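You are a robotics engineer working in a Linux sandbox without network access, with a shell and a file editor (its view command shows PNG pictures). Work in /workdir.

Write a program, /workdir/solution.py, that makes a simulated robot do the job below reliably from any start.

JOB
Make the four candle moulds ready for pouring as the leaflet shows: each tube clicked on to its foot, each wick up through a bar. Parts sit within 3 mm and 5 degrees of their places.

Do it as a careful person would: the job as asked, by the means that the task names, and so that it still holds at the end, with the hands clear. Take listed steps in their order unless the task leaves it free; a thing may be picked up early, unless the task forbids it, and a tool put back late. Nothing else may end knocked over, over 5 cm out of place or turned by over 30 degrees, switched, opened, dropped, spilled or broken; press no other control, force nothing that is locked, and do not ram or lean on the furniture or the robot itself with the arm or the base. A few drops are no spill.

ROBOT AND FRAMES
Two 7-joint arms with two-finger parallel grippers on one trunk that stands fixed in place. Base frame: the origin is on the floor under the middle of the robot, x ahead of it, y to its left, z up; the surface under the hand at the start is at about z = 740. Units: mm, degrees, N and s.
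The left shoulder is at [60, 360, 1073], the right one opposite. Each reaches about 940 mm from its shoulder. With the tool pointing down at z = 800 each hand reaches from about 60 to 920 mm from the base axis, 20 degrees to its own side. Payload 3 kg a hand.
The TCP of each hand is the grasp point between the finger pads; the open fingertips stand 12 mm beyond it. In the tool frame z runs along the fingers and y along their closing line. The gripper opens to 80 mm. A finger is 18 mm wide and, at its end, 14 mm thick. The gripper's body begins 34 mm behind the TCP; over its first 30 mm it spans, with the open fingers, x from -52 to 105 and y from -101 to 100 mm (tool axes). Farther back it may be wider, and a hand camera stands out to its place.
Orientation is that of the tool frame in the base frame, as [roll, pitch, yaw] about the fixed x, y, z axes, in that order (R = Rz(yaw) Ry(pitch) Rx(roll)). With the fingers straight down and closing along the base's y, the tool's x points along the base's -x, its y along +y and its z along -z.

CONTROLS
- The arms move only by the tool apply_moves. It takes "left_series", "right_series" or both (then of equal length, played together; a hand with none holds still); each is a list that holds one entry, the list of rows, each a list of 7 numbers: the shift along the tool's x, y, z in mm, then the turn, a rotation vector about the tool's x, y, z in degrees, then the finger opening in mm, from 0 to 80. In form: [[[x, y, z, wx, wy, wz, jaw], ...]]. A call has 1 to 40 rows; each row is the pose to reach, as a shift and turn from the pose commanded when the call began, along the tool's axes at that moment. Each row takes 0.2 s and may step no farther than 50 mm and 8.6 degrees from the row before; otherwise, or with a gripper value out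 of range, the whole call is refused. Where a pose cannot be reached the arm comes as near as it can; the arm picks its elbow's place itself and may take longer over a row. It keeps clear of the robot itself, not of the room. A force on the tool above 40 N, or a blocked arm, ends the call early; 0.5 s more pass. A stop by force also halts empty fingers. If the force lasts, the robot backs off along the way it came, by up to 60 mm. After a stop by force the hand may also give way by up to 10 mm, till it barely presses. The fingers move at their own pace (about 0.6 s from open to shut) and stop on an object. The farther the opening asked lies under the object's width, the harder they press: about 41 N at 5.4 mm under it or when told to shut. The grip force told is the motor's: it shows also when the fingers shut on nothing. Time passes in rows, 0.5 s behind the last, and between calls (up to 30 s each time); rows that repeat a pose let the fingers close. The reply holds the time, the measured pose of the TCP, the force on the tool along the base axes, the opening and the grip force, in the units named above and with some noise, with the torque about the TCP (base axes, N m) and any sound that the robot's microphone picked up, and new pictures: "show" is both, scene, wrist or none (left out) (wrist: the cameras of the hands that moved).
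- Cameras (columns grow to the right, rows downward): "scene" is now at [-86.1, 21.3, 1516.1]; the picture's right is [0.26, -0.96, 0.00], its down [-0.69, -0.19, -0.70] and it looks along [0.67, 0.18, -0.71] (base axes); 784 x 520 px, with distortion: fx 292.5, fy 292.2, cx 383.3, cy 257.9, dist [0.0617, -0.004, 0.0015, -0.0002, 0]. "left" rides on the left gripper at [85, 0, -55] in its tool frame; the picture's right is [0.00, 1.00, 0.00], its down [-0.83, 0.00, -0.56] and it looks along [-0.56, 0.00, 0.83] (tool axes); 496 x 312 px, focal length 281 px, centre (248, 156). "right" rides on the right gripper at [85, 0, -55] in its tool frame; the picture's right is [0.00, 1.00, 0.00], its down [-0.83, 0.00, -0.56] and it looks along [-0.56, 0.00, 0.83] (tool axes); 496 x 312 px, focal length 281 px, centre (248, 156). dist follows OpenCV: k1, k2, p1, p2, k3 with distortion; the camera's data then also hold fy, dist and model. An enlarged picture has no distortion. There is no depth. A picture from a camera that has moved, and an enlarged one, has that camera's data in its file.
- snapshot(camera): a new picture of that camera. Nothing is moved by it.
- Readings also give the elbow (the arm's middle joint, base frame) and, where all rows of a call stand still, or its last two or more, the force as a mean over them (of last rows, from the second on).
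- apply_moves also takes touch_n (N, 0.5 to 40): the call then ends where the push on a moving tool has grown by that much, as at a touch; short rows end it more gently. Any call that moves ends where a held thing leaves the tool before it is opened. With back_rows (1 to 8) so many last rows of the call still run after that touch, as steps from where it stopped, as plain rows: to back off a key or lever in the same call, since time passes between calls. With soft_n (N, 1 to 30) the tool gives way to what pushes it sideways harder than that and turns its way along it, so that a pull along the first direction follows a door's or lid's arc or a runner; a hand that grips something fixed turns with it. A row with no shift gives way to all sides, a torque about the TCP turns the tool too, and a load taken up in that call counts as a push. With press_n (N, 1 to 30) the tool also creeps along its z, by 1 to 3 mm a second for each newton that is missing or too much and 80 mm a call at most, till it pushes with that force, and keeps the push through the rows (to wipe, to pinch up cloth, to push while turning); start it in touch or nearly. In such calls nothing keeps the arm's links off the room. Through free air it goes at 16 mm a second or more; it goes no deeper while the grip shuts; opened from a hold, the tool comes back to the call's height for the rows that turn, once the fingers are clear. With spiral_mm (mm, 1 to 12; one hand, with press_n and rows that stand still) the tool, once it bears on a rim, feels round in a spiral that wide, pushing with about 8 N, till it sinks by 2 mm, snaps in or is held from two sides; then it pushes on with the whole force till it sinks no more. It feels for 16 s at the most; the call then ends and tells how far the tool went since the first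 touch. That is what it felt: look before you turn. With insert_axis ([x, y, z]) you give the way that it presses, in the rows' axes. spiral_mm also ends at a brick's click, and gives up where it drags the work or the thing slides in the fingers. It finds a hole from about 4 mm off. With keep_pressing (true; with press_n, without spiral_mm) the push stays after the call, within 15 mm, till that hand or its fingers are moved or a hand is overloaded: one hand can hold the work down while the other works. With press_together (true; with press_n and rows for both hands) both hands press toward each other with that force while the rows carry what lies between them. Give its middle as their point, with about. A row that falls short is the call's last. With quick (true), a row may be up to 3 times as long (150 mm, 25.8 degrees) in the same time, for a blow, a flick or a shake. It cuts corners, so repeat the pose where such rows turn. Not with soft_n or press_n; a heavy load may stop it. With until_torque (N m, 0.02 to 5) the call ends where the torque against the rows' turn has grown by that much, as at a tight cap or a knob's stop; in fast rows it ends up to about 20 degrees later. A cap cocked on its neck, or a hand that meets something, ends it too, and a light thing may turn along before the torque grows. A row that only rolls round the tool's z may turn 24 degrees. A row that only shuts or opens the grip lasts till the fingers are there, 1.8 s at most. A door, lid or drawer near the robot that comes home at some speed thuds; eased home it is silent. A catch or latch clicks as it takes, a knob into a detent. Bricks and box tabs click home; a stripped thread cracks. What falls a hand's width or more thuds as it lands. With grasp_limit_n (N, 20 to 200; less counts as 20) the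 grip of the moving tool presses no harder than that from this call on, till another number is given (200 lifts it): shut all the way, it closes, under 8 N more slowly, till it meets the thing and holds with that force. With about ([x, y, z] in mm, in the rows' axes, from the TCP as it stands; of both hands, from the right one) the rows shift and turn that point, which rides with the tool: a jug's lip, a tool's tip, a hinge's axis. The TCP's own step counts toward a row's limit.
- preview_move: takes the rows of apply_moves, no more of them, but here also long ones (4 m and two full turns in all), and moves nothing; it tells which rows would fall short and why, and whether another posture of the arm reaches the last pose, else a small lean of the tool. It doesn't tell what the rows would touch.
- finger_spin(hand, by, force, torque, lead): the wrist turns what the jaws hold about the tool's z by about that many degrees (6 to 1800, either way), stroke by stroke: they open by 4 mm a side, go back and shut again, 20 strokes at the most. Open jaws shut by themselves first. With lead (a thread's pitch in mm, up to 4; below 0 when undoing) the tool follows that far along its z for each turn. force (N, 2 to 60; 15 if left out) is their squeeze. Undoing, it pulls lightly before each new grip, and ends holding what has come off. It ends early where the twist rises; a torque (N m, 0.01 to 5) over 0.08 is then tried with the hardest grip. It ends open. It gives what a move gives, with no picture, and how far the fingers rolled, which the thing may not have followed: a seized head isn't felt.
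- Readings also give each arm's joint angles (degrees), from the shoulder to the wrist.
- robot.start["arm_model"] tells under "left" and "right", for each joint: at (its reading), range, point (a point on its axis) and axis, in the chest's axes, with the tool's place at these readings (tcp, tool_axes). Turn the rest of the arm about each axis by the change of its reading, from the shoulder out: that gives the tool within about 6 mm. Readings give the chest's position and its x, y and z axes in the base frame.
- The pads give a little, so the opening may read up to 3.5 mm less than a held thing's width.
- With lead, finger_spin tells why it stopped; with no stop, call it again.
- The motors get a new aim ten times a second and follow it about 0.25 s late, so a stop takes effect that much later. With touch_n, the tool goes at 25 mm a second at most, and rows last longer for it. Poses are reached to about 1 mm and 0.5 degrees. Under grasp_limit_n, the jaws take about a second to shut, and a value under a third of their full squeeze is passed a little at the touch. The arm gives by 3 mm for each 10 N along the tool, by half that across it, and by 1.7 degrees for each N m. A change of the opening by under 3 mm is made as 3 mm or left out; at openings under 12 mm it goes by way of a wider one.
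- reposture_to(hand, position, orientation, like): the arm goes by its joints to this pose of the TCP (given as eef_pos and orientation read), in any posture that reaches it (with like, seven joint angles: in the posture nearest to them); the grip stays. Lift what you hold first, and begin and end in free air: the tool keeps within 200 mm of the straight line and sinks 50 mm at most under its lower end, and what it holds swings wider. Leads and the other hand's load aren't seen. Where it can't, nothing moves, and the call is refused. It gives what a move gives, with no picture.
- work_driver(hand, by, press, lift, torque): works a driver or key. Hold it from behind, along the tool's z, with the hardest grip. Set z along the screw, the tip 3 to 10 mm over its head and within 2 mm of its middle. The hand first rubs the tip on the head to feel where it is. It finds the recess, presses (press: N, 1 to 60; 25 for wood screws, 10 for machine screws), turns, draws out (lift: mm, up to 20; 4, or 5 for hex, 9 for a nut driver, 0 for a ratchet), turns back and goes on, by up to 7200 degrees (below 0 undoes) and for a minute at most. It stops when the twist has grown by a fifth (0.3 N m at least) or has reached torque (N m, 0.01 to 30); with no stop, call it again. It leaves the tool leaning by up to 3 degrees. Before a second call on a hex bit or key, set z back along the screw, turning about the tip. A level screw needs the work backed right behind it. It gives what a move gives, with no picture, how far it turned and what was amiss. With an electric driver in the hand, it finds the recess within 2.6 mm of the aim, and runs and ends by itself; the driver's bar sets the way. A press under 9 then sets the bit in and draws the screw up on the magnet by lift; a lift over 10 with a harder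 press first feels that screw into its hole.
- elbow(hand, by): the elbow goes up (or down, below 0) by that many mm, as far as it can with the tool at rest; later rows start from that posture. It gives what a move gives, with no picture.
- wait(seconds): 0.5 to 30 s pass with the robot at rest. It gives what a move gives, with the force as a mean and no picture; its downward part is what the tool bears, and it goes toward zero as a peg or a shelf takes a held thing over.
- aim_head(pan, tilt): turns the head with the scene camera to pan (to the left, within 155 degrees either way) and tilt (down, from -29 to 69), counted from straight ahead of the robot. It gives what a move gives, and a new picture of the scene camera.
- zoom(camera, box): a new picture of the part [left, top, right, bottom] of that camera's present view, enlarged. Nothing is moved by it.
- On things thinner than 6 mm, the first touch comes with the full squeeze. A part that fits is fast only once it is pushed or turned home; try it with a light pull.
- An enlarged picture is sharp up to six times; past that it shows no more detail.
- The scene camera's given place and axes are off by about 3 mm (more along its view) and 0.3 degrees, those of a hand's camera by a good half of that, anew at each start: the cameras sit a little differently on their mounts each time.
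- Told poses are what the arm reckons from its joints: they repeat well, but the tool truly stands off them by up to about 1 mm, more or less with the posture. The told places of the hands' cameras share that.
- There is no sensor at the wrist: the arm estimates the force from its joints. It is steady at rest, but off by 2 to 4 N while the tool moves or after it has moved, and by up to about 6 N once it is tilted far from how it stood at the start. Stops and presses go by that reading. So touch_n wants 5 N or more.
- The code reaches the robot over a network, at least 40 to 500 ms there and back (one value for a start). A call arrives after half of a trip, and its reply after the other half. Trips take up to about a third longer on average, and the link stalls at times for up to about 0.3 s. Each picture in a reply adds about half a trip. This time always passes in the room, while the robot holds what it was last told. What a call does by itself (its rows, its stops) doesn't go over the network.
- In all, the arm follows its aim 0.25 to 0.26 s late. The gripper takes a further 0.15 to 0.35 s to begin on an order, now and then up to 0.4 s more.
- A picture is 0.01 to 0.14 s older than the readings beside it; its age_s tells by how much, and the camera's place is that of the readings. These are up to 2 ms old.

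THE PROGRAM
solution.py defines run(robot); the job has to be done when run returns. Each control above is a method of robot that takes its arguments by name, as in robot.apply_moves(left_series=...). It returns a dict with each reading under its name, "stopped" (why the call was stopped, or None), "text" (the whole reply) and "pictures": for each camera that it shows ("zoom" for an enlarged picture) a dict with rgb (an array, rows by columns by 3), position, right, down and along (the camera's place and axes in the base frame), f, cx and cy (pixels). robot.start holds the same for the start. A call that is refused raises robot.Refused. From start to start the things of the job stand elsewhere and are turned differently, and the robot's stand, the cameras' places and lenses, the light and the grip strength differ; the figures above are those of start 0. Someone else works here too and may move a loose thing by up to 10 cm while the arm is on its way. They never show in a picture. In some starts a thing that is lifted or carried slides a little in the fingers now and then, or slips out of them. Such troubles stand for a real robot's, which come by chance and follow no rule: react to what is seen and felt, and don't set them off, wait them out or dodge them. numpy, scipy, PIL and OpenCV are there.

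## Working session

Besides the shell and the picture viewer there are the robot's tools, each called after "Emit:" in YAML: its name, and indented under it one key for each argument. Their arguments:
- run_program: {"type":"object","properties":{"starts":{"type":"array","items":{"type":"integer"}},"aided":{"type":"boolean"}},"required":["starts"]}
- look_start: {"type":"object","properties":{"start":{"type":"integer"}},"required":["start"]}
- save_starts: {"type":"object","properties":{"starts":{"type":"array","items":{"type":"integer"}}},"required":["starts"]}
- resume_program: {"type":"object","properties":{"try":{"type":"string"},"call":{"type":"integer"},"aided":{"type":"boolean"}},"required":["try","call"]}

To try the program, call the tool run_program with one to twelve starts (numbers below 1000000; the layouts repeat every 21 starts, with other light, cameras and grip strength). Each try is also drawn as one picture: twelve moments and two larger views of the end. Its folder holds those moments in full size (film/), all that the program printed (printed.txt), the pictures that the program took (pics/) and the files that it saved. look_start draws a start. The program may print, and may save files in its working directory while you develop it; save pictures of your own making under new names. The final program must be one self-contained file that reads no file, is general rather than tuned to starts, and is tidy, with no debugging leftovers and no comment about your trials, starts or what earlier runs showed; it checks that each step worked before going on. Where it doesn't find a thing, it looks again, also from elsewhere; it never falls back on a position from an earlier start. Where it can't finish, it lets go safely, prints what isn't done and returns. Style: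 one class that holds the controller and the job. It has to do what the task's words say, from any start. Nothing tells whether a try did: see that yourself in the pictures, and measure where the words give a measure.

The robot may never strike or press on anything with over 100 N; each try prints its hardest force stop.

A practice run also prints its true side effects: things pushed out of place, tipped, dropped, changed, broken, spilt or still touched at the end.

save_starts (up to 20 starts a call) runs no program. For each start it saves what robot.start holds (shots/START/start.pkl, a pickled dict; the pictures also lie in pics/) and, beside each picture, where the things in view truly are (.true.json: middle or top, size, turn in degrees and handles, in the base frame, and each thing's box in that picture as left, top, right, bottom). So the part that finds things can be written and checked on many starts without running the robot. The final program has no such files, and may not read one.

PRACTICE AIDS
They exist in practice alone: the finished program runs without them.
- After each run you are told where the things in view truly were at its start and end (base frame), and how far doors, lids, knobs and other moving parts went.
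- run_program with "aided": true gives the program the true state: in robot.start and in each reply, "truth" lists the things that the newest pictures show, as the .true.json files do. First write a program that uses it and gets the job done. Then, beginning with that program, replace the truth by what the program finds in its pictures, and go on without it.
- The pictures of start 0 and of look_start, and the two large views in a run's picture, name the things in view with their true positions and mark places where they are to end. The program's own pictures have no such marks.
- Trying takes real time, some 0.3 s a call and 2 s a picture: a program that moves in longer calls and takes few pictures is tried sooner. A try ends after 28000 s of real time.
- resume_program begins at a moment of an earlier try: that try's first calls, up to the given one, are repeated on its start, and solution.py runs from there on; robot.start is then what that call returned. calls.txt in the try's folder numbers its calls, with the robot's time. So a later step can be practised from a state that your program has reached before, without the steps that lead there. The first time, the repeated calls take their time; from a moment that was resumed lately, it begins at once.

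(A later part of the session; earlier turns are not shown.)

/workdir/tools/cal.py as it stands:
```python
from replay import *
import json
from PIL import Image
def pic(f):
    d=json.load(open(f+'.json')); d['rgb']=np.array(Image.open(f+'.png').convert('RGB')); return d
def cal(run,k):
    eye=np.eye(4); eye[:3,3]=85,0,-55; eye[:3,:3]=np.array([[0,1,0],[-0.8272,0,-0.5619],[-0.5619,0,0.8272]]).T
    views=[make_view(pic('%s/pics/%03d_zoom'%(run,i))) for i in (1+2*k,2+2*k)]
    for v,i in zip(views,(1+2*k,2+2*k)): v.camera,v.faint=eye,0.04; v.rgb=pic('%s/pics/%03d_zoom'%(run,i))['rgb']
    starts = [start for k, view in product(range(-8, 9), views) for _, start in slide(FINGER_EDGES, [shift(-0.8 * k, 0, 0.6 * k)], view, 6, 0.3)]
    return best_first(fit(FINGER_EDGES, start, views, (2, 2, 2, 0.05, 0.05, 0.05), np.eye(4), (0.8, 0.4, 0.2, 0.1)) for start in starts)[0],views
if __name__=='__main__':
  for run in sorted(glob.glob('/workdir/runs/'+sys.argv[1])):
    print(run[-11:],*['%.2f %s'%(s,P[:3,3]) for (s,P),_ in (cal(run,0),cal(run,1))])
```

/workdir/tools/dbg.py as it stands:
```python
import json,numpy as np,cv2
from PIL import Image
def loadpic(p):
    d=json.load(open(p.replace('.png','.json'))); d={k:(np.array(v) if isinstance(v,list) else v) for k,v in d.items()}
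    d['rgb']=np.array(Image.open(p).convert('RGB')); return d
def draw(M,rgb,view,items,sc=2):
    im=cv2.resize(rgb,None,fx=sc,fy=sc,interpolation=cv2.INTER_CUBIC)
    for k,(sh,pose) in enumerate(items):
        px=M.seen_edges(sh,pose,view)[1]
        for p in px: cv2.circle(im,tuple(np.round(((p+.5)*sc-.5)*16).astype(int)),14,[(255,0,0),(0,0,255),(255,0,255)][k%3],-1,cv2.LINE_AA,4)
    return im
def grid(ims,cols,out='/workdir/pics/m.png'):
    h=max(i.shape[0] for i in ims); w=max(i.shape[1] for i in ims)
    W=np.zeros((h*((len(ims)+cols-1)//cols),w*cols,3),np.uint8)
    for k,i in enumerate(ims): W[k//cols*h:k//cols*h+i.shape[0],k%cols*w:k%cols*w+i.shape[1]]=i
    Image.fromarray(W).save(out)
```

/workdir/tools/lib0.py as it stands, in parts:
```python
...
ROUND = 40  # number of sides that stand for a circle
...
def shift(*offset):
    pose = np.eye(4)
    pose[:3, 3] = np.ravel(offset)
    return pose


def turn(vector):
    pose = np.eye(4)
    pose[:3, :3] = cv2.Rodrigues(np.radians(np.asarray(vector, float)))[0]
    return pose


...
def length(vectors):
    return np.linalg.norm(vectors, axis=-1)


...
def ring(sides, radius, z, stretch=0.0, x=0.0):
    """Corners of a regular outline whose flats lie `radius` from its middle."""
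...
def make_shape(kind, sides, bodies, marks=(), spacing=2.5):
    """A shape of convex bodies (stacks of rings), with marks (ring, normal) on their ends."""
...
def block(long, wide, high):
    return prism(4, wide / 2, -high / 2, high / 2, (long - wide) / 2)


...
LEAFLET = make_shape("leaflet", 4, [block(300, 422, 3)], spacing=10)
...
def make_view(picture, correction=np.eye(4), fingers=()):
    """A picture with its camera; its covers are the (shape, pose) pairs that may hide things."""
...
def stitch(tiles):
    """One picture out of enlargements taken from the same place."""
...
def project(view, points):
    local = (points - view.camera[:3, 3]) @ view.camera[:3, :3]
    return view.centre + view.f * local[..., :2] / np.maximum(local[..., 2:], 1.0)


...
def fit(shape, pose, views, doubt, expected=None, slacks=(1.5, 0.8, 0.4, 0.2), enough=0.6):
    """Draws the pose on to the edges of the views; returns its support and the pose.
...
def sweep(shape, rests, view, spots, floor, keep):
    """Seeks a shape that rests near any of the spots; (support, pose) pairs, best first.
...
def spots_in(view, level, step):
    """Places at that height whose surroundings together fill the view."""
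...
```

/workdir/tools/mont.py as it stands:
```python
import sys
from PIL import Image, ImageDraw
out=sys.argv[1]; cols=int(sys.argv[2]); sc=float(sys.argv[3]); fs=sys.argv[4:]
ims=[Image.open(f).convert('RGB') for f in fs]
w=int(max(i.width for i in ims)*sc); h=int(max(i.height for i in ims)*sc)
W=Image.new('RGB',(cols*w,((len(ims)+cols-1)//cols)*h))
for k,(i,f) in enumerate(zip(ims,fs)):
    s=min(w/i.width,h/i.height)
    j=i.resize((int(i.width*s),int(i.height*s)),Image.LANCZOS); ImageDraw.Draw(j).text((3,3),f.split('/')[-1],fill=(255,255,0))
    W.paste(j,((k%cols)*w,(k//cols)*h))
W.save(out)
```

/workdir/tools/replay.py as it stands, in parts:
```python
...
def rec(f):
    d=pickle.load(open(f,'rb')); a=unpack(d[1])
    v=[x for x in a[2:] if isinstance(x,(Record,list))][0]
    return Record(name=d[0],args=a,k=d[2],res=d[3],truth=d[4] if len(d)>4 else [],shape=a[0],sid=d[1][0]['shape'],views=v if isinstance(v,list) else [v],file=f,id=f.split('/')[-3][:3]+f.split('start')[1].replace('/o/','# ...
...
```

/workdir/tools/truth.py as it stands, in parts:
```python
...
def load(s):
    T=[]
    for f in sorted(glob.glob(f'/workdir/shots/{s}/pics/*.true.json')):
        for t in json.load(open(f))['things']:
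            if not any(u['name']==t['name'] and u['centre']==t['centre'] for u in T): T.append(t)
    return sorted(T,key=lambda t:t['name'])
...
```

```bash
cd /workdir && tools/sm 12 14 17 19 | grep -v REFUSED; tools/lg 12 | tail -22 | cut -c1-130 | grep -v group
```

```text
#### 12
!!! DROP foot [743.7 376.5 897.9] c72
!!! c60 foot of the hexagon mould: it slipped out of the fingers
!!! c86 foot of the hexagon mould: it slipped out of the fingers
!!! DROP wick [696.4 374.7 967.3] c279
!!! c265 wick of the slim mould: it slipped out of the fingers
!!! DROP tube [569.5 -111.6 943.5] c359
!!! c347 tube of the hexagon mould: it slipped out of the fingers
!!! DROP bar [430.2 -128.8 940.2] c523
!!! c508 bar of the wide mould: it slipped out of the fingers
 inspect 1.4 mm 0.3 deg
 inspect 1.3 mm 0.3 deg
 inspect 1.2 mm 0.6 deg
 inspect 1.1 mm 1.2 deg
END t1271 calls 715 cpu 104
#### 14
!!! DROP foot [676.3 207.3 900.4] c116
!!! c92 foot of the square mould: it slipped out of the fingers
!!! DROP wick [679.3 414.3 967.1] c239
!!! c228 wick of the square mould: it slipped out of the fingers
!!! DROP tube [683.6 -52 977.8] c401
!!! c387 tube of the slim mould: it slipped out of the fingers
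!!! DROP bar [559.7 75.2 915.6] c451
!!! c441 bar of the wide mould: it slipped out of the fingers
END t1041 calls 610 cpu 95
#### 17
!!! DROP foot [798.4 281.9 897.5] c102
!!! c90 foot of the square mould: it slipped out of the fingers
!!! DROP wick [633 615.6 963.8] c231
!!! c221 wick of the square mould: it slipped out of the fingers
!!! c383 tube of the slim mould: it is not where it was seen
!!! c445 tube of the slim mould: it is not where it was seen
!!! c503 tube of the slim mould: it is not where it was seen
!!! c580 tube of the slim mould: the left arm did not arrive (stopped in row 6 (left hand): the force on the tool passed its limit at 40 N (the readings are from after the stop); the command
!!! DROP tube [755.8 -52.5 981.4] c642
!!! c631 tube of the slim mould: it slipped out of the fingers
 inspect 1.7 mm 0.7 deg
!!! DROP bar [547.8 223.9 945.1] c743
!!! c731 bar of the hexagon mould: it slipped out of the fingers
 inspect 1.5 mm 0.6 deg
END t1360 calls 866 cpu 145
#### 19
!!! DROP foot [707.3 364.2 898.3] c103
!!! c91 foot of the square mould: it slipped out of the fingers
 inspect 1.0 mm 0.1 deg
!!! DROP wick [720.5 206 942] c182
!!! c170 wick of the wide mould: it slipped out of the fingers
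!!! c270 wick of the slim mould: no grip reaches it
!!! c284 wick of the slim mould: no grip reaches it
!!! c299 wick of the slim mould: no grip reaches it
!!! c322 wick of the slim mould: no grip reaches it
!!! c336 wick of the slim mould: no grip reaches it
!!! c350 wick of the slim mould: the fingertip does not meet it
!!! c371 wick of the slim mould: no grip reaches it
!!! c385 wick of the slim mould: no grip reaches it
!!! DROP tube [719.5 139.8 946.1] c477
!!! c436 tube of the hexagon mould: it slipped out of the fingers
!!! c501 wick of the hexagon mould: it is not where it was seen
 c576 l 11 {'press_n': 7 'insert_axis': [0.015707317311820658 0.13224007411447172 0.9910932564502013]} at [720.7 146.6 790.4] d[0.2 0.6 -13.8] r[-0.1 0.3 -0.3] F [-0.7 -0.9 2.3] gap 79.4 
!!! c549 wick of the hexagon mould: no grip reaches it
!!! c601 wick of the hexagon mould: no grip reaches it
!!! c628 wick of the hexagon mould: no grip reaches it
!!! c665 wick of the hexagon mould: no grip reaches it
!!! c688 wick of the hexagon mould: no grip reaches it
!!! c712 wick of the hexagon mould: no grip reaches it
!!! c726 tube of the square mould: no grip reaches a part that is in the way
!!! c745 tube of the square mould: no grip reaches a part that is in the way
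!!! c763 tube of the square mould: no grip reaches a part that is in the way
!!! c775 tube of the square mould: no grip reaches a part that is in the way
!!! c787 tube of the square mould: no grip reaches a part that is in the way
!!! c799 tube of the square mould: no grip reaches a part that is in the way
!!! c811 tube of the square mould: no grip reaches a part that is in the way
!!! c823 tube of the square mould: no grip reaches a part that is in the way
Not done: wick of the hexagon mould wick of the slim mould tube of the hexagon mould tube of the square mould tube of the slim mould bar of the hexagon mould bar of the square mould bar of t
END t1663 calls 862 cpu 262
 track bar 0.85 [721.3 252.5 874.8] tilt0.5 yaw-89.8 d[0.2 -0.6 0] r[-0.5 0.1 0.2] E[0.3 0.5 -0.2] yaw-90 tilt180 #202
 track wick 0.62 [720.9 252.7 832.9] tilt0.0 yaw-15.0 d[-0.2 -0.4 -0.4] r[0 0 0] E[0.9 -0.3 -0.1] yaw-112 tilt0 #203
 inspect 0.6 mm 0.5 deg
 track bar 0.90 [721.6 253.2 875] tilt0.1 yaw-89.6 d[0.8 -0.1 0] r[0 -0.1 0.4] E[0.6 1.2 0] yaw-90 tilt180 #205
 track wick 0.57 [720.7 253.4 833.4] tilt0.0 yaw-15.0 d[-0.1 0 0] r[0 0 0] E[0.7 0.4 0.4] yaw-112 tilt0 #206
 inspect 0.8 mm 0.4 deg
 track bar 0.83 [721.2 174.1 860.9] tilt0.7 yaw-89.8 d[0.2 0.5 0] r[0.1 -0.7 0.4] E[1.2 1.1 -0.1] yaw90 tilt0 #208
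 track wick 0.69 [720.7 173.9 832.8] tilt0.0 yaw-45.1 d[-0.2 0.3 -0.5] r[0 0 0] E[0.7 0.9 -0.2] yaw-112 tilt0 #209
 inspect 0.5 mm 0.7 deg
 track bar 0.90 [722 91.2 851] tilt0.5 yaw-90.0 d[1.2 -0.2 0] r[-0.4 -0.3 0.2] E[1 0.2 0] yaw-90 tilt0 #211
 track wick 0.65 [721.3 91.3 833.4] tilt0.1 yaw-30.1 d[0.4 -0.1 0] r[-0.1 0 0] E[1.3 0.3 0.4] yaw-107 tilt0 #212
 inspect 1.2 mm 0.6 deg
 track bar 0.92 [720.7 8.5 841] tilt1.1 yaw90.5 d[-0.6 0.9 0] r[-0.4 -1 0.6] E[0.7 -0.5 0] yaw91 tilt0 #214
 track wick 0.71 [720.8 7.9 832.9] tilt0.1 yaw-45.1 d[-0.5 0.2 -0.6] r[-0.1 0 0] E[0.8 -0.1 -0.1] yaw-104 tilt0 #215
 inspect 1.1 mm 1.2 deg
All four moulds are ready.
END t1271 calls 715 cpu 104
```

```bash
cd /workdir && for n in 1 2 4; do W=150 tools/sec 17 'tube of the slim' $n | grep -v 'stock c[0-9]* #[0-9]* $'; done
```

```text
== tube of the slim mould t608 call 383 cpu65
 plan left cost4.1 direct w36 pick [618 472 763 -18 -1 1] place [720 406 852 70 12 45] 0.5s
 identify tube 0.21 [638 478.8 768.5] t86.2 y-80.1 d[-9.8 0.4 9.6] r[-0.5 1.9 -2.2] E[-81 155.8 -46.5] y-180 t0 #113
 stock c394 #114 tube[651 513 756]t88(E211)
 plan left cost2.5 direct w36 pick [645 545 760 42 11 44] place [721 406 853 -50 8 -134] 0.7s
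 identify tube 0.48 [645.7 539 765.4] t90.0 y10.9 d[-5.7 25.5 6.4] r[1.9 0.4 0.2] E[-73.3 216 -49.6] y-180 t0 #115
 plan left cost2.4 direct w36 pick [640 570 768 40 10 44] place [721 406 853 -50 8 -134] 0.9s
 settle tube 0.36 [645.7 538.9 765.4] t90.0 y10.9 d[0 0 0] r[0 0 0] E[-73.3 215.9 -49.6] y-180 t0 #116
 fit tube 0.29 [645.4 539 765.4] t90.0 y10.9 d[-0.3 0.1 0] r[0 0 0] E[-73.6 216 -49.6] y-180 t0 #117
 identify tube 0.54 [643.7 543.9 768.7] t89.5 y10.9 d[-2.1 5 3.3] r[1.8 -11.9 -0.1] E[-75.3 220.9 -46.3] y-180 t0 #118
 plan left cost2.5 direct w36 pick [638 575 771 41 9 48] place [721 406 853 -50 8 -134] 0.9s
 identify tube 0.44 [642.8 559.1 765.4] t90.0 y10.7 d[-0.9 15.2 -3.2] r[0.1 2.4 0] E[-76.2 236.1 -49.6] y-180 t0 #119
 plan left cost2.4 direct w36 pick [637 590 768 40 8 50] place [721 406 853 -50 8 -134] 0.8s
 settle tube 0.37 [642.5 560.4 765.4] t90.0 y10.9 d[-0.3 1.4 0] r[0 0 0.1] E[-76.5 237.4 -49.6] y-180 t0 #120
 fit tube 0.32 [642.3 560.4 765.4] t90.0 y11.1 d[-0.2 0 0] r[0 0 0.3] E[-76.7 237.4 -49.6] y-180 t0 #121
 identify tube 0.34 [643.5 554.1 765.4] t90.0 y11.1 d[0.8 -5 0] r[0 0 0.4] E[-75.5 231.1 -49.6] y-180 t0 #122
 stock c410 #123 tube[650 527 755]t91(E224)
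 plan left cost2.4 direct w36 pick [644 559 762 39 10 45] place [721 406 853 -50 8 -134] 0.7s
 identify tube 0.45 [645.7 540.6 765.4] t90.0 y10.8 d[-4.3 13.2 6.9] r[-1.3 -0.2 -0.1] E[-73.3 217.6 -49.6] y-180 t0 #124
 plan left cost2.4 direct w36 pick [640 572 768 40 10 44] place [721 406 853 -50 8 -134] 0.8s
 settle tube 0.35 [645.8 539.6 765.4] t90.0 y10.7 d[0.1 -1 0] r[0 0 -0.1] E[-73.2 216.6 -49.6] y-180 t0 #125
 fit tube 0.32 [645.2 539.5 765.4] t90.0 y11.1 d[-0.6 -0.1 0] r[0 0 0.4] E[-73.8 216.5 -49.6] y-180 t0 #126
 identify tube 0.31 [645.2 539.5 765.4] t90.0 y11.1 d[-0.5 -1.1 0] r[0 0 0.4] E[-73.8 216.5 -49.6] y-180 t0 #127
 stock c422 #128 tube[650 530 755]t88(E226)
 plan left cost2.5 direct w36 pick [644 561 760 42 11 44] place [721 406 853 -50 8 -134] 0.8s
 identify tube 0.44 [644.1 549.2 765.4] t90.0 y10.8 d[-5.6 19.4 6.5] r[1.8 0.3 -0.1] E[-74.9 226.2 -49.6] y-180 t0 #129
 plan left cost2.4 direct w36 pick [638 581 768 40 10 44] place [721 406 853 -50 8 -134] 0.9s
 settle tube 0.32 [644.7 545.7 765.4] t90.0 y10.8 d[0.6 -3.5 0] r[0 0 0] E[-74.3 222.7 -49.6] y-180 t0 #130
 fit tube 0.32 [644.4 545.8 765.4] t90.0 y10.9 d[-0.2 0.1 0] r[0 0 0.1] E[-74.6 222.8 -49.6] y-180 t0 #131
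 identify tube 0.41 [645.9 536.5 766] t85.3 y10.0 d[1.8 -12.7 0.6] r[-4.6 -0.9 -0.7] E[-73.1 213.5 -49] y-180 t0 #132
!!! c383 tube of the slim mould: it is not where it was seen
 at c434 None []
 stock c439 #134 tube[674 737 757]t90(E421)
== tube of the slim mould t678 call 445 cpu78
 plan left cost3.2 direct w36 pick [644 731 760 -20 9 -36] place [720 406 852 70 12 45] 0.5s
 identify tube 0.20 [721.2 713.1 757.5] t90.0 y-79.5 d[47 -24.1 -0.3] r[-12.3 -1.9 -0.3] E[2.2 390.1 -57.5] y-180 t0 #136
 stock c455 #137 tube[626 664 757]t88(E359)
 plan left cost2.5 direct w36 pick [620 696 760 42 8 43] place [721 406 853 -50 8 -134] 0.6s
 identify tube 0.74 [621.3 664.8 770.2] t84.2 y11.8 d[-4.8 0.4 11.2] r[-2 -10.1 0.2] E[-97.7 341.8 -44.8] y-180 t0 #138
 plan left cost2.3 direct w36 pick [627 634 776 35 -13 -65] place [721 406 853 -50 8 -134] 0.9s
 settle tube 0.38 [621.6 664.8 770.2] t84.1 y11.7 d[0.3 0.1 0] r[0 0 -0.1] E[-97.4 341.8 -44.8] y-180 t0 #139
 fit tube 0.15 [622.1 664.8 770.2] t84.1 y11.5 d[0.4 0 0] r[0 0 -0.2] E[-96.9 341.8 -44.8] y-180 t0 #140
 identify tube 0.59 [592.1 643.8 765.5] t90.0 y10.8 d[-29.2 -21 -4.7] r[7.9 -10.7 0.5] E[-126.9 320.8 -49.5] y-180 t0 #141
 plan left cost2.4 direct w36 pick [586 675 768 40 9 33] place [721 406 853 -50 8 -134] 0.7s
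 identify tube 0.50 [581.2 654.3 766.6] t87.8 y12.4 d[-10.9 10.6 1.2] r[0.1 -12.2 0.4] E[-137.8 331.3 -48.4] y-180 t0 #142
 plan left cost2.5 direct w36 pick [588 623 770 39 -13 -64] place [721 406 853 -50 8 -134] 0.7s
 settle tube 0.24 [581 654.8 765.5] t90.0 y10.8 d[-0.3 0.5 -1.2] r[2.2 0.4 -0.2] E[-138 331.8 -49.5] y-180 t0 #143
 fit tube 0.05 [580.5 654.9 765.5] t90.0 y10.7 d[-0.4 0.1 0] r[0 0 0] E[-138.5 331.9 -49.5] y-180 t0 #144
 identify tube 0.59 [588.2 640.7 763] t89.4 y11.3 d[7 -13.6 -3.6] r[-0.3 9.8 -0.1] E[-130.8 317.7 -52] y-180 t0 #145
 plan left cost2.5 direct w36 pick [582 672 765 41 7 46] place [721 406 853 -50 8 -134] 0.6s
 identify tube 0.55 [584.7 655.6 765.5] t90.0 y10.9 d[-3.6 14.8 2.4] r[0.6 0.1 -0.1] E[-134.3 332.6 -49.5] y-180 t0 #146
 plan left cost2.4 direct w36 pick [579 687 768 40 7 46] place [721 406 853 -50 8 -134] 0.6s
 settle tube 0.47 [584.7 655.6 765.5] t90.0 y10.8 d[0 0 0] r[0 0 -0.1] E[-134.3 332.6 -49.5] y-180 t0 #147
 fit tube 0.40 [584.8 655.4 765.5] t90.0 y10.8 d[0.1 -0.2 0] r[0 0 -0.1] E[-134.2 332.4 -49.5] y-180 t0 #148
 identify tube 0.56 [584.8 653.4 762.9] t96.7 y4.9 d[0.1 -2.1 -2.6] r[8.7 -10.5 -1.9] E[-134.2 330.4 -52.1] y-180 t0 #149
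 plan left cost2.2 direct w36 pick [579 684 769 34 9 35] place [721 406 853 -50 8 -134] 0.6s
 identify tube 0.61 [580.8 653.4 765.4] t90.0 y10.7 d[-4 -0.1 2.5] r[-4.9 -10.7 0.4] E[-138.2 330.4 -49.6] y-180 t0 #150
 plan left cost2.4 direct w36 pick [575 685 768 40 8 39] place [721 406 853 -50 8 -134] 0.7s
 settle tube 0.31 [581.7 651.8 767.4] t83.0 y16.8 d[0.9 -1.6 2] r[-6.9 -1.3 -1] E[-137.3 328.8 -47.6] y-180 t0 #151
 fit tube 0.30 [582.4 651.4 767.4] t83.0 y17.4 d[0.7 -0.4 0] r[0 0.1 0.6] E[-136.6 328.4 -47.6] y-180 t0 #152
 identify tube 0.49 [583 650.6 765.4] t90.0 y11.0 d[2.2 -2.8 0] r[0 0 0.2] E[-136 327.6 -49.6] y-180 t0 #153
 plan left cost2.4 direct w36 pick [577 682 768 40 8 39] place [721 406 853 -50 8 -134] 0.7s
 identify tube 0.53 [581.9 654.8 762.7] t83.5 y18.1 d[-1.1 4.2 -2.7] r[-6.4 -1.2 0.6] E[-137.1 331.8 -52.3] y-180 t0 #154
 plan left cost2.3 direct w36 pick [588 624 769 34 -17 -54] place [721 406 853 -50 8 -134] 0.6s
 settle tube 0.38 [582.3 655.7 768.7] t86.0 y15.2 d[0.3 0.9 6] r[2.4 0.5 -0.4] E[-136.7 332.7 -46.3] y-180 t0 #155
 fit tube 0.23 [582.3 655.6 768.7] t86.0 y15.5 d[0 -0.1 0] r[0 0 0.3] E[-136.7 332.6 -46.3] y-180 t0 #156
 identify tube 0.55 [584.8 641.3 765.4] t90.0 y10.9 d[2.8 -13.5 2.7] r[4.5 10.6 -1.1] E[-134.2 318.3 -49.6] y-180 t0 #157
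 plan left cost2.4 direct w36 pick [578 673 768 40 9 33] place [721 406 853 -50 8 -134] 0.7s
 identify tube 0.54 [580.3 654.9 757.5] t90.0 y10.8 d[-4.5 13.6 -8] r[2.3 -11.8 -0.1] E[-138.7 331.9 -57.5] y-180 t0 #158
!!! c445 tube of the slim mould: it is not where it was seen
 at c490 None []
 stock c497 #159 tube[623 664 757]t84(E359)
== tube of the slim mould t886 call 580 cpu102
 plan left cost3.8 RELAY w80 pick [901 269 807 -26 6 -20] place [879 291 807 -26 7 -24] 1.7s
 identify tube 0.36 [926.8 306.4 765.5] t90.0 y-12.9 d[16.3 -5.8 0.4] r[-1.6 12.4 -8.3] E[207.8 -16.6 -49.5] y-180 t0 #184
 stock c590 #185 tube[823 167 757]t85(E138)
 plan NONE [822.6 166.7 761.5] t85.1 y-87.1
 identify tube 0.31 [817.3 135.9 765.5] t90.0 y-78.7 d[-5.3 -30.8 4] r[13.7 -3.3 7.8] E[97.3 -106.1 -44.5] y-90 t0 #186
 stock c598 #187 tube[1015 208 765]t91(E301)
 plan NONE [1015.3 208.3 765.4] t90.6 y2.4
 identify tube 0.40 [979.5 228.9 765.4] t90.0 y-7.1 d[-35.8 20.5 0] r[-0.6 0 -9.5] E[259.5 -13.1 -44.6] y-90 t0 #188
 stock c605 #189 tube[938 187 766]t91(E230)
 plan NONE [938.5 186.9 765.7] t91.2 y-86.7
 identify tube 0.49 [916.9 195.7 757.4] t90.0 y-86.9 d[-21.5 8.7 -8.3] r[-0.1 1.2 -0.1] E[196.9 -46.3 -52.6] y-90 t0 #190
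 plan left cost11.0 RELAY w80 pick [877 176 796 46 8 94] place [861 116 796 46 7 95] 1.9s
 c609 l 6 at [865.5 205.3 851.2] d[0.7 -0.3 23.6] r[-0.1 0 -0.1] F [1.3 -0.2 2.5] gap 80.0 stopped in row 6 (left hand): the force on the tool passed 
!!! c580 tube of the slim mould: the left arm did not arrive (stopped in row 6 (left hand): the force on the tool passed its limit at 40 N (the readin
 at c609 stopped in row 6 (left hand): the force on the tool passed its limit at 40 N (the readings are from after the stop); the commanded pose is no
 stock c616 #191 tube[924 197 757]t90(E216)
 stock c622 #192 tube LOST
 stock c631 #193 tube[664 -252 757]t90
```

```bash
cd /workdir && python tools/mont.py /tmp/m.png 4 0.38 runs/020_start17/o/{113,115,138,146,184,186,190,189}.jpg; tools/lg 17 | head -12 | cut -c1-700
```

```text
 stock c15 #001 base[717 287 752]t0(E7); leaflet[949 271 871]t59
 c17 l 3 at [737 318.2 966.7] d[0.6 -2.6 0.3] r[-0.1 -0.1 -0.3] F [-0.4 -1.9 2.5] gap 80.0 
 track base 0.84 [715.6 280.4 751.2] tilt0.1 yaw-89.9 d[-1.2 -6.4 -1.1] r[0 0 -0.2] E[0.6 0.4 -0.8] yaw-90 tilt0 #002
 stock c22 #003 leaflet[1164 -139 869]t59; board[718 -40 743]t0; board[1001 212 743]t0; tube[737 -82 778]t1; tube[718 6 783]t1; tube[777 41 788]t0; tube[939 393 787]t6(E389); foot[549 683 753]t11(E8); foot[777 538 753]t0(E14); foot[806 276 753]t1; foot[727 657 753]t1(E14); wick[664 512 796]t2(E16); wick[642 625 796]t2(E17); wick[653 568 796]t2(E16); wick[631 680 796]t2(E17); bar[366 238 744]t2; bar[632 -114 752]t3; bar[566 44 752]t2; bar[622 -194 744]t11(E14)
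 track group 0.84 [715.6 280.4 751.2] tilt0.0 yaw-89.9 d[0 0 0] r[0 0 0] E[0.6 0.4 -0.8] yaw-90 tilt0 #004
 stock c22 #005 
 stock c30 #006 bar[611 -192 750]t9
 stock c38 #007 foot[545 678 759]t13; foot[768 531 761]t0; foot[719 650 753]t0(E8); wick[653 504 805]t0; wick[629 615 794]t0(E12); wick[640 557 794]t0(E13); wick[618 672 794]t0(E13)
== foot of the wide mould t55 call 38 cpu17
 plan left cost0.1 direct w56 pick [543 678 768 -3 1 -25] place [721 157 778 10 0 2] 1.7s
 identify foot 0.83 [546.2 677.7 759.1] tilt14.0 yaw-4.9 d[1.4 -0.2 0.4] r[0.1 -1 0] E[0.2 -0.3 0.1] yaw-53 tilt13 #008
 plan left cost0.1 direct w56 pick [545 677 768 -4 1 -25] place [721 157 778 10 0 2] 1.6s
```

View /tmp/m.png

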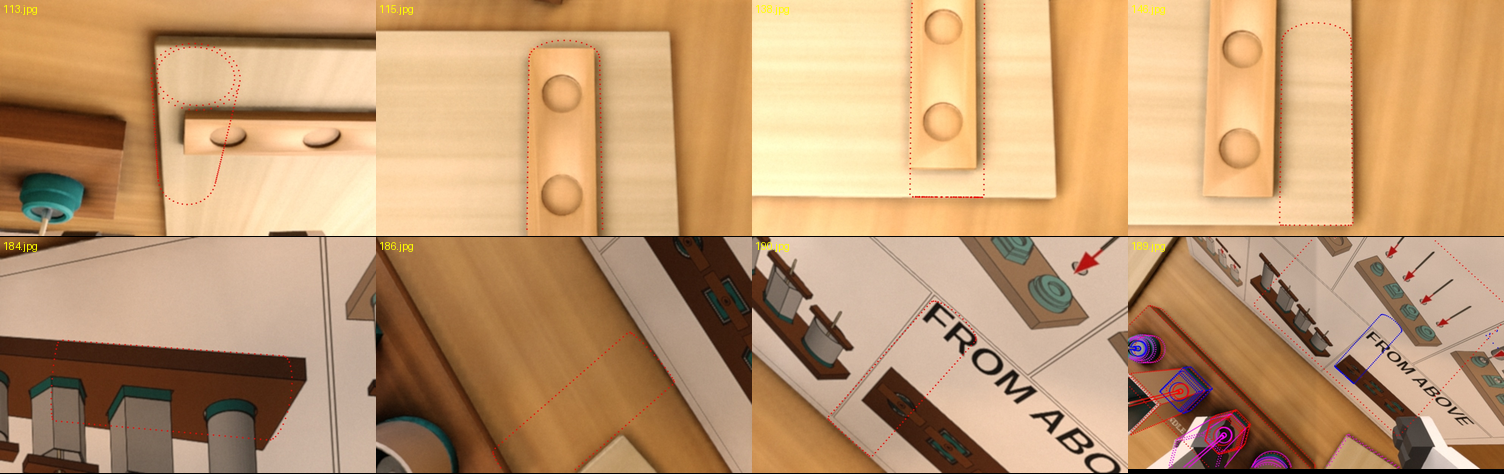

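```bash
cd /workdir && cat tools/surv.py tools/truth.py; for f in runs/01[4-9]*/log.txt runs/02*/log.txt; do echo ${f:5:11} $(grep -h stock $f | head -2 | sed 's/  */ /g' | grep -oE '(leaflet|board)\[[^]]*\]|[a-z]+\[[^]]*\]t[0-9]+\(E([3-9][0-9]|[0-9]{3})\)' | tr '\n' ' '); done | sed 's/leaflet/L/g; s/board/B/g'
```

```text
import sys; sys.path.insert(0,'/workdir/tools')
import lib0 as M, pickle,time
from lib0 import *
from dbg import *
from truth import load
SH=[('base',BASE,1,'mould base'),('leaf',LEAFLET,1,''),('board',BOARD,2,'')]+[(n[:2]+'T',tube_shape(s,r-1,h),1,n+' mould tube') for n,(s,r,x,h) in MOULDS.items()]+[(n[:2]+'F',foot_shape(s,r),1,n+' mould foot') for n,(s,r,x,h) in MOULDS.items()]+[('wick',wick_shape(),4,'tabbed wick'),('bar',bar_shape(),4,'wick bar')]
ims=[]
for s in map(int,sys.argv[1:]):
    m=stitch(pickle.load(open(f'/workdir/runs/006_start{s}/survey.pkl','rb'))['tiles']); v=make_view(m); T=load(s)
    items=[]; out=[]
    for nm,sh,cnt,tn in SH:
        t0=time.time(); big=sh.radius>100
        lv=740
        floor=lambda p:740+8*any((abs(carry(inv(q),p)[:2])<(145,125)).all() for b,q in items if b is BOARD and not big)
        sp=spots_in(v,lv+sh.rests[0][0][2,3],200 if big else 100)
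        c=sweep(sh,sh.rests,v,sp,floor,6+4*cnt)
        if not big: c=best_first(c+[(a-.15,b) for a,b in sweep(sh,sh.odd_rests,v,sp,floor,6)])
        acc=[];o=''
        for sc,po in c:
            if any(overlap(sh,po,*i) for i in items if i[0] is not BOARD or sh is BOARD if not(sh is BOARD and i[0] is not BOARD)): continue
            if len(acc)==cnt: o+=' |%.2f'%sc; break
            if nm=='base':
                t=[t for t in T if t['name']==tn][0]; v.camera[:3,3]+=t['centre']-po[:3,3]; po[:3,3]=t['centre']
                o+=' yaw%.0f'%((np.degrees(np.arctan2(po[1,0],po[0,0]))-t['yaw']+180)%360-180)
            acc.append(po); items.append((sh,po))
            e=[length(po[:3,3]-t['centre']) for t in T if t['name']==tn]
            o+=' %.2f'%sc+('(%.0f)'%min(e) if e else '')
        for p in acc: account_for(sh,p,v)
        out.append(nm+o+(' %.1fs'%(time.time()-t0) if len(sys.argv)<4 else ''))
    print(s,'; '.join(out))
    u,w=project(v,np.array([700,130,740])).astype(int); v.covers=[]
    ims.append(draw(M,m['rgb'],v,items,1)[w-230:w+280,u-750:u+750])
grid(ims[:3],1)
import json,glob,pickle,sys
def load(s):
    T=[]
    for f in sorted(glob.glob(f'/workdir/shots/{s}/pics/*.true.json')):
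        for t in json.load(open(f))['things']:
            if not any(u['name']==t['name'] and u['centre']==t['centre'] for u in T): T.append(t)
    return sorted(T,key=lambda t:t['name'])
if __name__=='__main__':
    for s in map(int,sys.argv[1:]):
        d=pickle.load(open(f'/workdir/shots/{s}/start.pkl','rb'))
        print('== start',s,d['left_eef_pos'],d['right_eef_pos'],d['chest position'],d['head pan, tilt'])
        for t in load(s):
            print('  ',t['name'],[int(v) for v in t['centre']],[int(v) for v in t['size']],int(t['yaw']),t['tilt'],[int(v) for v in t['foot_top_z']],{k:v for k,v in t.items() if k not in('name','centre','size','yaw','tilt','foot_top_z','box')} or '')
014_start18 L[926 183 871] L[928 180 874] B[ 718 -146 743] B[719 505 742]
014_start9/ L[945 103 873] L[939 105 872] B[ 719 -191 741] B[719 454 740]
015_start0/ L[1011 71 870] L[1009 72 870] B[766 402 743] B[ 765 -239 744]
015_start5/ L[1004 139 871] L[1001 137 872] B[ 766 -188 744] B[775 464 744]
015_start7/ L[993 124 869] L[994 126 869] B[ 761 -188 744] B[765 453 743]
015_start9/ L[948 102 871] L[941 104 870] B[ 716 -191 743] B[716 452 743]
016_start0/ L[1011 71 870] L[1009 71 870] B[766 402 743] B[ 765 -239 744]
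016_start15 L[973 231 869] L[981 233 869] B[767 -89 743] B[759 551 743]
016_start16 L[943 171 869] L[952 174 870] B[ 712 -138 744] B[710 501 743]
016_start5/ L[1004 139 871] L[1001 136 871] B[ 766 -188 744] B[775 463 744]
017_start1/ L[948 166 870] L[951 159 872] B[ 714 -141 744] B[715 504 744]
017_start13 L[947 136 871] L[950 137 871] B[717 451 743] B[ 701 -192 745]
017_start20 L[951 194 870] L[950 200 870] B[717 507 742] B[ 710 -140 743]
017_start3/ L[1176 622 869] L[1165 -302 870] B[ 713 -196 745] B[725 456 745] bar[845 208 749]t31(E321)
018_start13 L[947 136 871] L[950 137 871] B[717 451 743] B[ 701 -192 745]
018_start5/ L[1004 139 871] L[1001 135 871] B[ 766 -189 744] B[775 463 744]
018_start7/ L[993 124 869] L[994 126 869] B[ 762 -189 743] B[765 453 743]
018_start9/ L[948 102 871] L[940 105 870] B[ 715 -191 742] B[715 452 742]
019_start10 L[944 84 872] L[944 81 872] B[721 409 744] B[ 715 -237 744]
019_start11 L[935 71 870] L[938 68 870] B[710 402 744] B[ 712 -238 744]
019_start2/ L[947 182 871] L[943 176 870] B[ 717 -141 743] B[724 517 743] bar[634 422 756]t28(E205)
019_start4/ L[953 197 870] L[937 181 869] B[ 714 -143 744] B[713 504 744]
019_start6/ L[946 253 870] L[945 250 869] B[717 -40 742] B[715 602 742]
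019_start8/ L[933 137 869] L[939 134 870] B[718 512 744] B[ 716 -138 743]
020_start12 L[937 103 867] L[945 103 868] B[ 708 -189 745] B[720 440 744]
020_start14 L[935 160 870] L[936 166 871] B[ 712 -138 745] B[711 501 744]
020_start17 L[949 271 871] L[1164 -139 869] B[718 -40 743] B[1001 212 743] tube[939 393 787]t6(E389)
020_start19 L[1188 435 869] L[1164 668 869] B[ 714 -142 744] B[713 505 744] bar[994 233 748]t39(E396)
```

```bash
cd /workdir/tools && cat > heads.py <<'E'
from cal import *
from truth import load
def runs():
    R={}
    for r in sorted(glob.glob('/workdir/runs/0*_start*')):
        if int(r.split('/')[-1][:3])>=14: R[int(r.split('start')[1])]=r
    return dict(sorted(R.items()))
def head(run):
    fs=sorted(f[:-5] for f in glob.glob(run+'/pics/0[012]*.json'))
    i=[k for k,f in enumerate(fs) if f.endswith('scene') and k>3][0]; tiles=[]
    p0=json.load(open(fs[i]+'.json'))['position']
    for f in fs[i+1:]:
        t=pic(f)
        if length(np.subtract(t['position'],p0))>2: break
        tiles.append(t)
    m=stitch(tiles); v=make_view(m); v.rgb=m['rgb']; return v
def job(a):
    s,run=a; v=head(run)
    c=sweep(LEAFLET,LEAFLET.rests,v,spots_in(v,740+LEAFLET.rests[0][0][2,3],200),lambda p:740,10)
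    u,w=project(v,np.array([950,150,870])).astype(int)
    im=draw(M,v.rgb,v,[(LEAFLET,c[0][1])],1)
    return s,[(round(sc,2),p[:2,3].round(),round(np.degrees(np.arctan2(p[1,0],p[0,0])))) for sc,p in c[:3]],cv2.resize(im[:w+300,max(u-600,0):u+600],(600,300))
if __name__=='__main__':
    from multiprocessing import Pool
    with Pool(2) as p: R=p.map(job,list(runs().items()))
    for r in R: print(r[0],*['%.2f %s %d;'%x for x in r[1]])
    cv2.imwrite('/tmp/m.png',np.vstack([np.hstack([r[2] for r in R if r[0] in k]) for k in ((3,17),(19,20))])[...,::-1])
E
python heads.py
```

```text
0 0.92 [1011.   71.] 0; 0.92 [1011.   71.] 0; 0.70 [1212. -363.] 0;
1 0.74 [948. 166.] 1; 0.70 [1170.  649.] 0; 0.66 [960. 166.] 1;
2 0.87 [947. 182.] 3; 0.74 [939. 181.] 3; 0.60 [1169. -235.] 0;
3 0.75 [1176.  622.] 0; 0.65 [1172. -293.] 0; 0.59 [1181.  626.] 2;
4 0.84 [953. 197.] 0; 0.76 [947. 189.] 0; 0.49 [887. 198.] 0;
5 0.91 [1004.  139.] 2; 0.91 [1004.  139.] 2; 0.61 [1218. -284.] 0;
6 0.93 [946. 253.] 3; 0.92 [946. 253.] 3; 0.74 [937. 252.] 2;
7 0.93 [993. 124.] 3; 0.93 [993. 124.] 3; 0.93 [993. 124.] 3;
8 0.85 [933. 137.] 2; 0.61 [1155.  617.] 2; 0.61 [1155.  617.] 2;
9 0.73 [948. 102.] 3; 0.73 [948. 102.] 3; 0.58 [1170. -326.] 0;
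10 0.80 [944.  84.] 1; 0.80 [944.  84.] 1; 0.73 [1164.  551.] 0;
11 0.86 [935.  71.] 2; 0.86 [935.  71.] 2; 0.86 [935.  71.] 2;
12 0.79 [937. 103.] 3; 0.79 [937. 103.] 3; 0.68 [935.  94.] 3;
13 0.89 [947. 136.] 0; 0.89 [947. 136.] 0; 0.75 [1159.  609.] 0;
14 0.84 [935. 160.] 1; 0.84 [935. 160.] 1; 0.66 [1160. -263.] 0;
15 0.98 [973. 231.] 0; 0.98 [973. 231.] 0; 0.98 [973. 231.] 0;
16 0.92 [943. 171.] 0; 0.92 [943. 171.] 1; 0.66 [1148. -249.] 0;
17 0.89 [949. 271.] 3; 0.89 [949. 271.] 3; 0.77 [941. 270.] 3;
18 0.86 [927. 183.] 0; 0.86 [927. 183.] 0; 0.86 [927. 183.] 0;
19 0.62 [1188.  435.] 3; 0.62 [1174.  685.] 0; 0.57 [1175. -230.] 0;
20 0.91 [951. 194.] -1; 0.76 [1164.  674.] 0; 0.67 [1160. -224.] 0;
```

View /tmp/m.png

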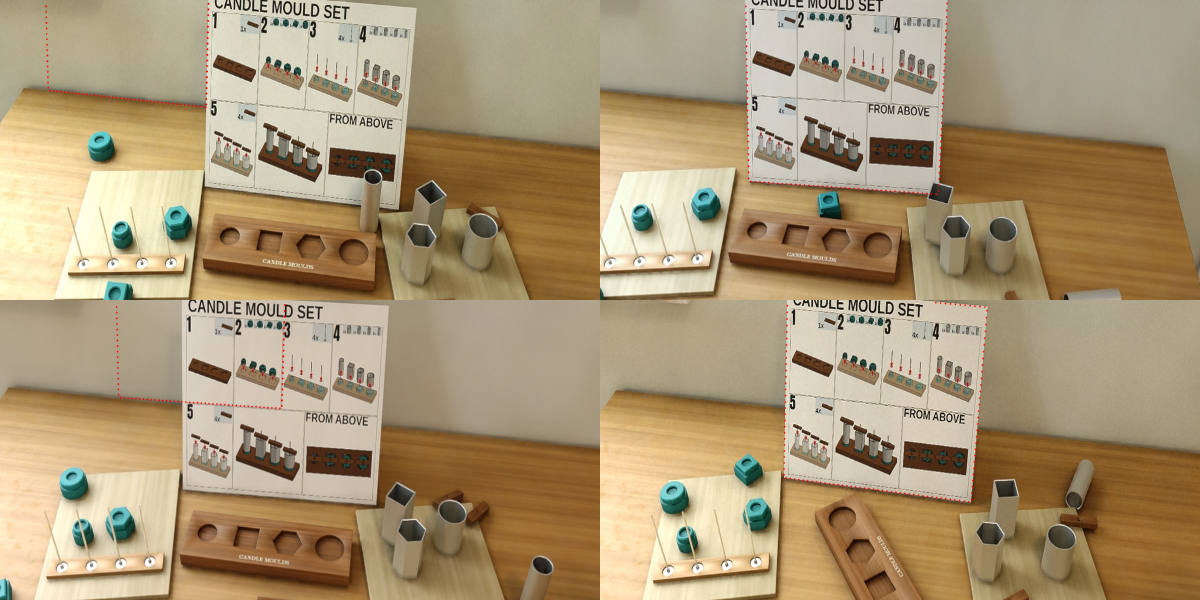

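```bash
cd /workdir/tools && cat > rack.py <<'E'
from replay import *
V=[rec('/workdir/runs/020_start17/o/%03d.pkl'%i).views[-1] for i in (113,115,119,136,138,142,146)]
for v in V: v.covers=[]
def rack(L,W,H,r,off=0): return make_shape('rack',4,[block(L,W,H)],[(ring(ROUND,r,H/2,x=x+off),Z) for x in 56.25*np.array([-1.5,-.5,.5,1.5])],spacing=2)
def sc(L,W,H,r):
    P=shift(637.5,587.5,747.4+H/2)@turn(Z*-79)
    return fit(rack(L,W,H,r),P,V,(2,2,.3,.1,.1,1),slacks=(2,1,.5,.3))
p=[225,40,8,11]
for it in range(2):
  for i,rng in ((2,np.arange(4,16,1.)),(1,np.arange(32,48,1.)),(0,np.arange(210,240,1.)),(3,np.arange(9,14,.5))):
    R=[(sc(*p[:i],x,*p[i+1:])[0],x) for x in rng]; p[i]=max(R)[1]
  print(p,max(R)[0])
s,P=sc(*p); print(P[:3,3])
grid([draw(M,v.rgb,v,[(rack(*p),P)],1) for v in V[:1]+V[1:2]+V[4:5]],3)
E
python rack.py; grep -n 'imwrite\|save' dbg.py
```

```text
[np.float64(220.0), np.float64(36.0), np.float64(6.0), np.float64(11.0)] 0.6745859845037018
[np.float64(220.0), np.float64(36.0), np.float64(6.0), np.float64(11.0)] 0.6745859845037018
[638.33 587.64 750.91]
16:    Image.fromarray(W).save(out)
```

```bash
cd /workdir/tools && grep -n 'BOARD\|things\[' ../src/*.py mock.py | cut -c1-170; cat mock.py | head -50
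```

```text
../src/b_parts.py:161:BOARD = make_shape("board", 4, [block(290, 250, 8)], spacing=6)
../src/b_parts.py:162:BOARD.rests = [rest(BOARD, X * 0, 180)]
../src/c_vision.py:157:    if shape is not BOARD:
../src/e_job.py:23:        shapes = [BASE, LEAFLET, BOARD, BOARD] + sorted(
../src/e_job.py:26:        self.base, self.leaflet = self.things[:2]
../src/e_job.py:131:        return [thing for thing in self.known(*self.things[:4])
../src/e_job.py:186:                                      if other.shape is not BOARD]
../src/e_job.py:273:        for thing in [self.base] + self.things[:0:-1]:
../src/e_job.py:299:                       if (thing.shape is BOARD) == (shape is BOARD))
../src/e_job.py:336:        self.take_stock(above, self.things[4:])
../src/e_job.py:340:            self.take_stock(self.view_from_above(end), self.things[4:])
../src/e_job.py:344:        return all(thing.pose is not None for thing in self.things[4:])
../src/z_dev.py:17:    return '(E%.0f)'%min(c) if c and min(c)>3.5 and t is not _D.job.things[4] else ''
mock.py:28:        sh=BASE if k=='base' else LEAFLET if k=='leaf' else BOARD if k=='board' else [x.shape for x in j.seats if x.shape.kind==k and (k in('wick','bar') or 't
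mock.py:41:    put('wide tube',shift(*j.things[5].pose[:2,3]+(25,-85),779))
import os; os.environ['OMP_NUM_THREADS']='1'
import sys; sys.path.insert(0,'/workdir/tools')
import pickle,time
import lib0 as M
from lib0 import *
from truth import load
for n in ('identify','settle','in_hand','track','fit'): setattr(M,n,lambda s,p,*a,**k:(.9,p))
M.support=lambda *a,**k:.9
class Rob:
    Refused=KeyError
    def reposture_to(s,hand,position,orientation,like): return {hand+'_eef_pos':position,hand+'_orientation':orientation,hand+'_joint angles':like,'stopped':None,'text':''}
class Mock(MouldAssembler):
    def play(s,arm,poses,**o):
        st,q=postures(arm,np.array(poses)); p=poses[-1]
        if not np.isfinite(st).all(): s.out.append('!reach(%s)'%sys._getframe(3).f_code.co_name)
        s.state.update(s.robot.reposture_to(arm.name,p[:3,3],Rotation.from_matrix(p[:3,:3]).as_euler('xyz',degrees=True),q[-1]))
        s.state[arm.name+'_finger_gap']=arm.opening or s.mv.grip.width-.6; s.state['text']='heard: snap'
    def lower(s,arm,goal,force): s.clicked=True; s.play(arm,[goal@inv(arm.held)]); return 0
    def drag(s,t,m): t.pose=m.goal; s.play(m.arm,[shift(40*Z)@m.place]); s.out.append('DRAG%s'%(m.place-m.pick)[:2,3].round())
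    def close_up(s,*a): return Record(fingers=[])
    def approach(s,t,seat):
        s.mv=m=super().approach(t,seat); s.out.append((t.shape.kind[0]+'>')*(t.shape is not s.cur.shape)+'%s%.0f/%.0f'%(m.arm.name[0] if m.seat else m.arm.name[0].upper(),angle(m.pick[:3,2],-Z),angle(m.place[:3,2],-Z))+('(%.0f)'%m.cost if m.cost>3 else '')+('w%.0f'%m.grip.width if abs(m.grip.width-t.shape.grips[0].width)>1 else '')); return m
def scene(s):
    r=Rob(); r.start=pickle.load(open(f'/workdir/shots/{s}/start.pkl','rb')); j=Mock(r); j.out=[]
    for a in j.arms: a.eye=make_view(r.start['pictures'][a.name]); a.eye.camera=inv(j.tool(a))@a.eye.camera
    def put(name,pose):
        n=name.split(); k=n[-1]
        sh=BASE if k=='base' else LEAFLET if k=='leaf' else BOARD if k=='board' else [x.shape for x in j.seats if x.shape.kind==k and (k in('wick','bar') or 'the '+n[0][:2] in x.name)][0]
        c=[t for t in j.things if t.shape is sh and t.pose is None]
        if c: c[0].pose=pose
    f=f'/workdir/shots/fit{s}.pkl'; F=pickle.load(open(f,'rb')) if os.path.exists(f) else []
    for t in load(s):
        P=shift(t['centre'])@turn(Z*t['yaw'])@turn(X*90*(t['tilt']>80))
        if 3<t['tilt']<80:
            P=P@turn(X*t['tilt']) if 'bar' in t['name'] and t['tilt']>13 else P@turn(Y*t['tilt']) if 'bar' in t['name'] else turned(P,np.cross(Z,unit(P[:3,3]-(730,470,P[2,3])))*t['tilt'])
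        put(t['name'],P)
    for n,p in F:
        if n=='leaf': put(n,p)
        if n=='wiT': put('wide tube',shift(*p[:2,3],779))
    b=j.base.pose; put('leaf',shift(max(715,b[0,3])+130+90,b[1,3]-20,740)@turn(Z*3)@LEAFLET.rests[0][0])
    put('wide tube',shift(*j.things[5].pose[:2,3]+(25,-85),779))
    for t in j.known(): t.pose=shift(Z*max(0,740-bottom(t.shape,t.pose)))@t.pose
    for t in j.things:
        if t.pose is None: t.pose=shift(500,-900,740)@t.shape.rests[0][0]
    return j
if __name__=='__main__':
  for s in map(int,sys.argv[1:]):
    t0=time.time(); j=scene(s); o=[]
    for seat in j.seats:
        j.out=[]; j.cur=seat
```

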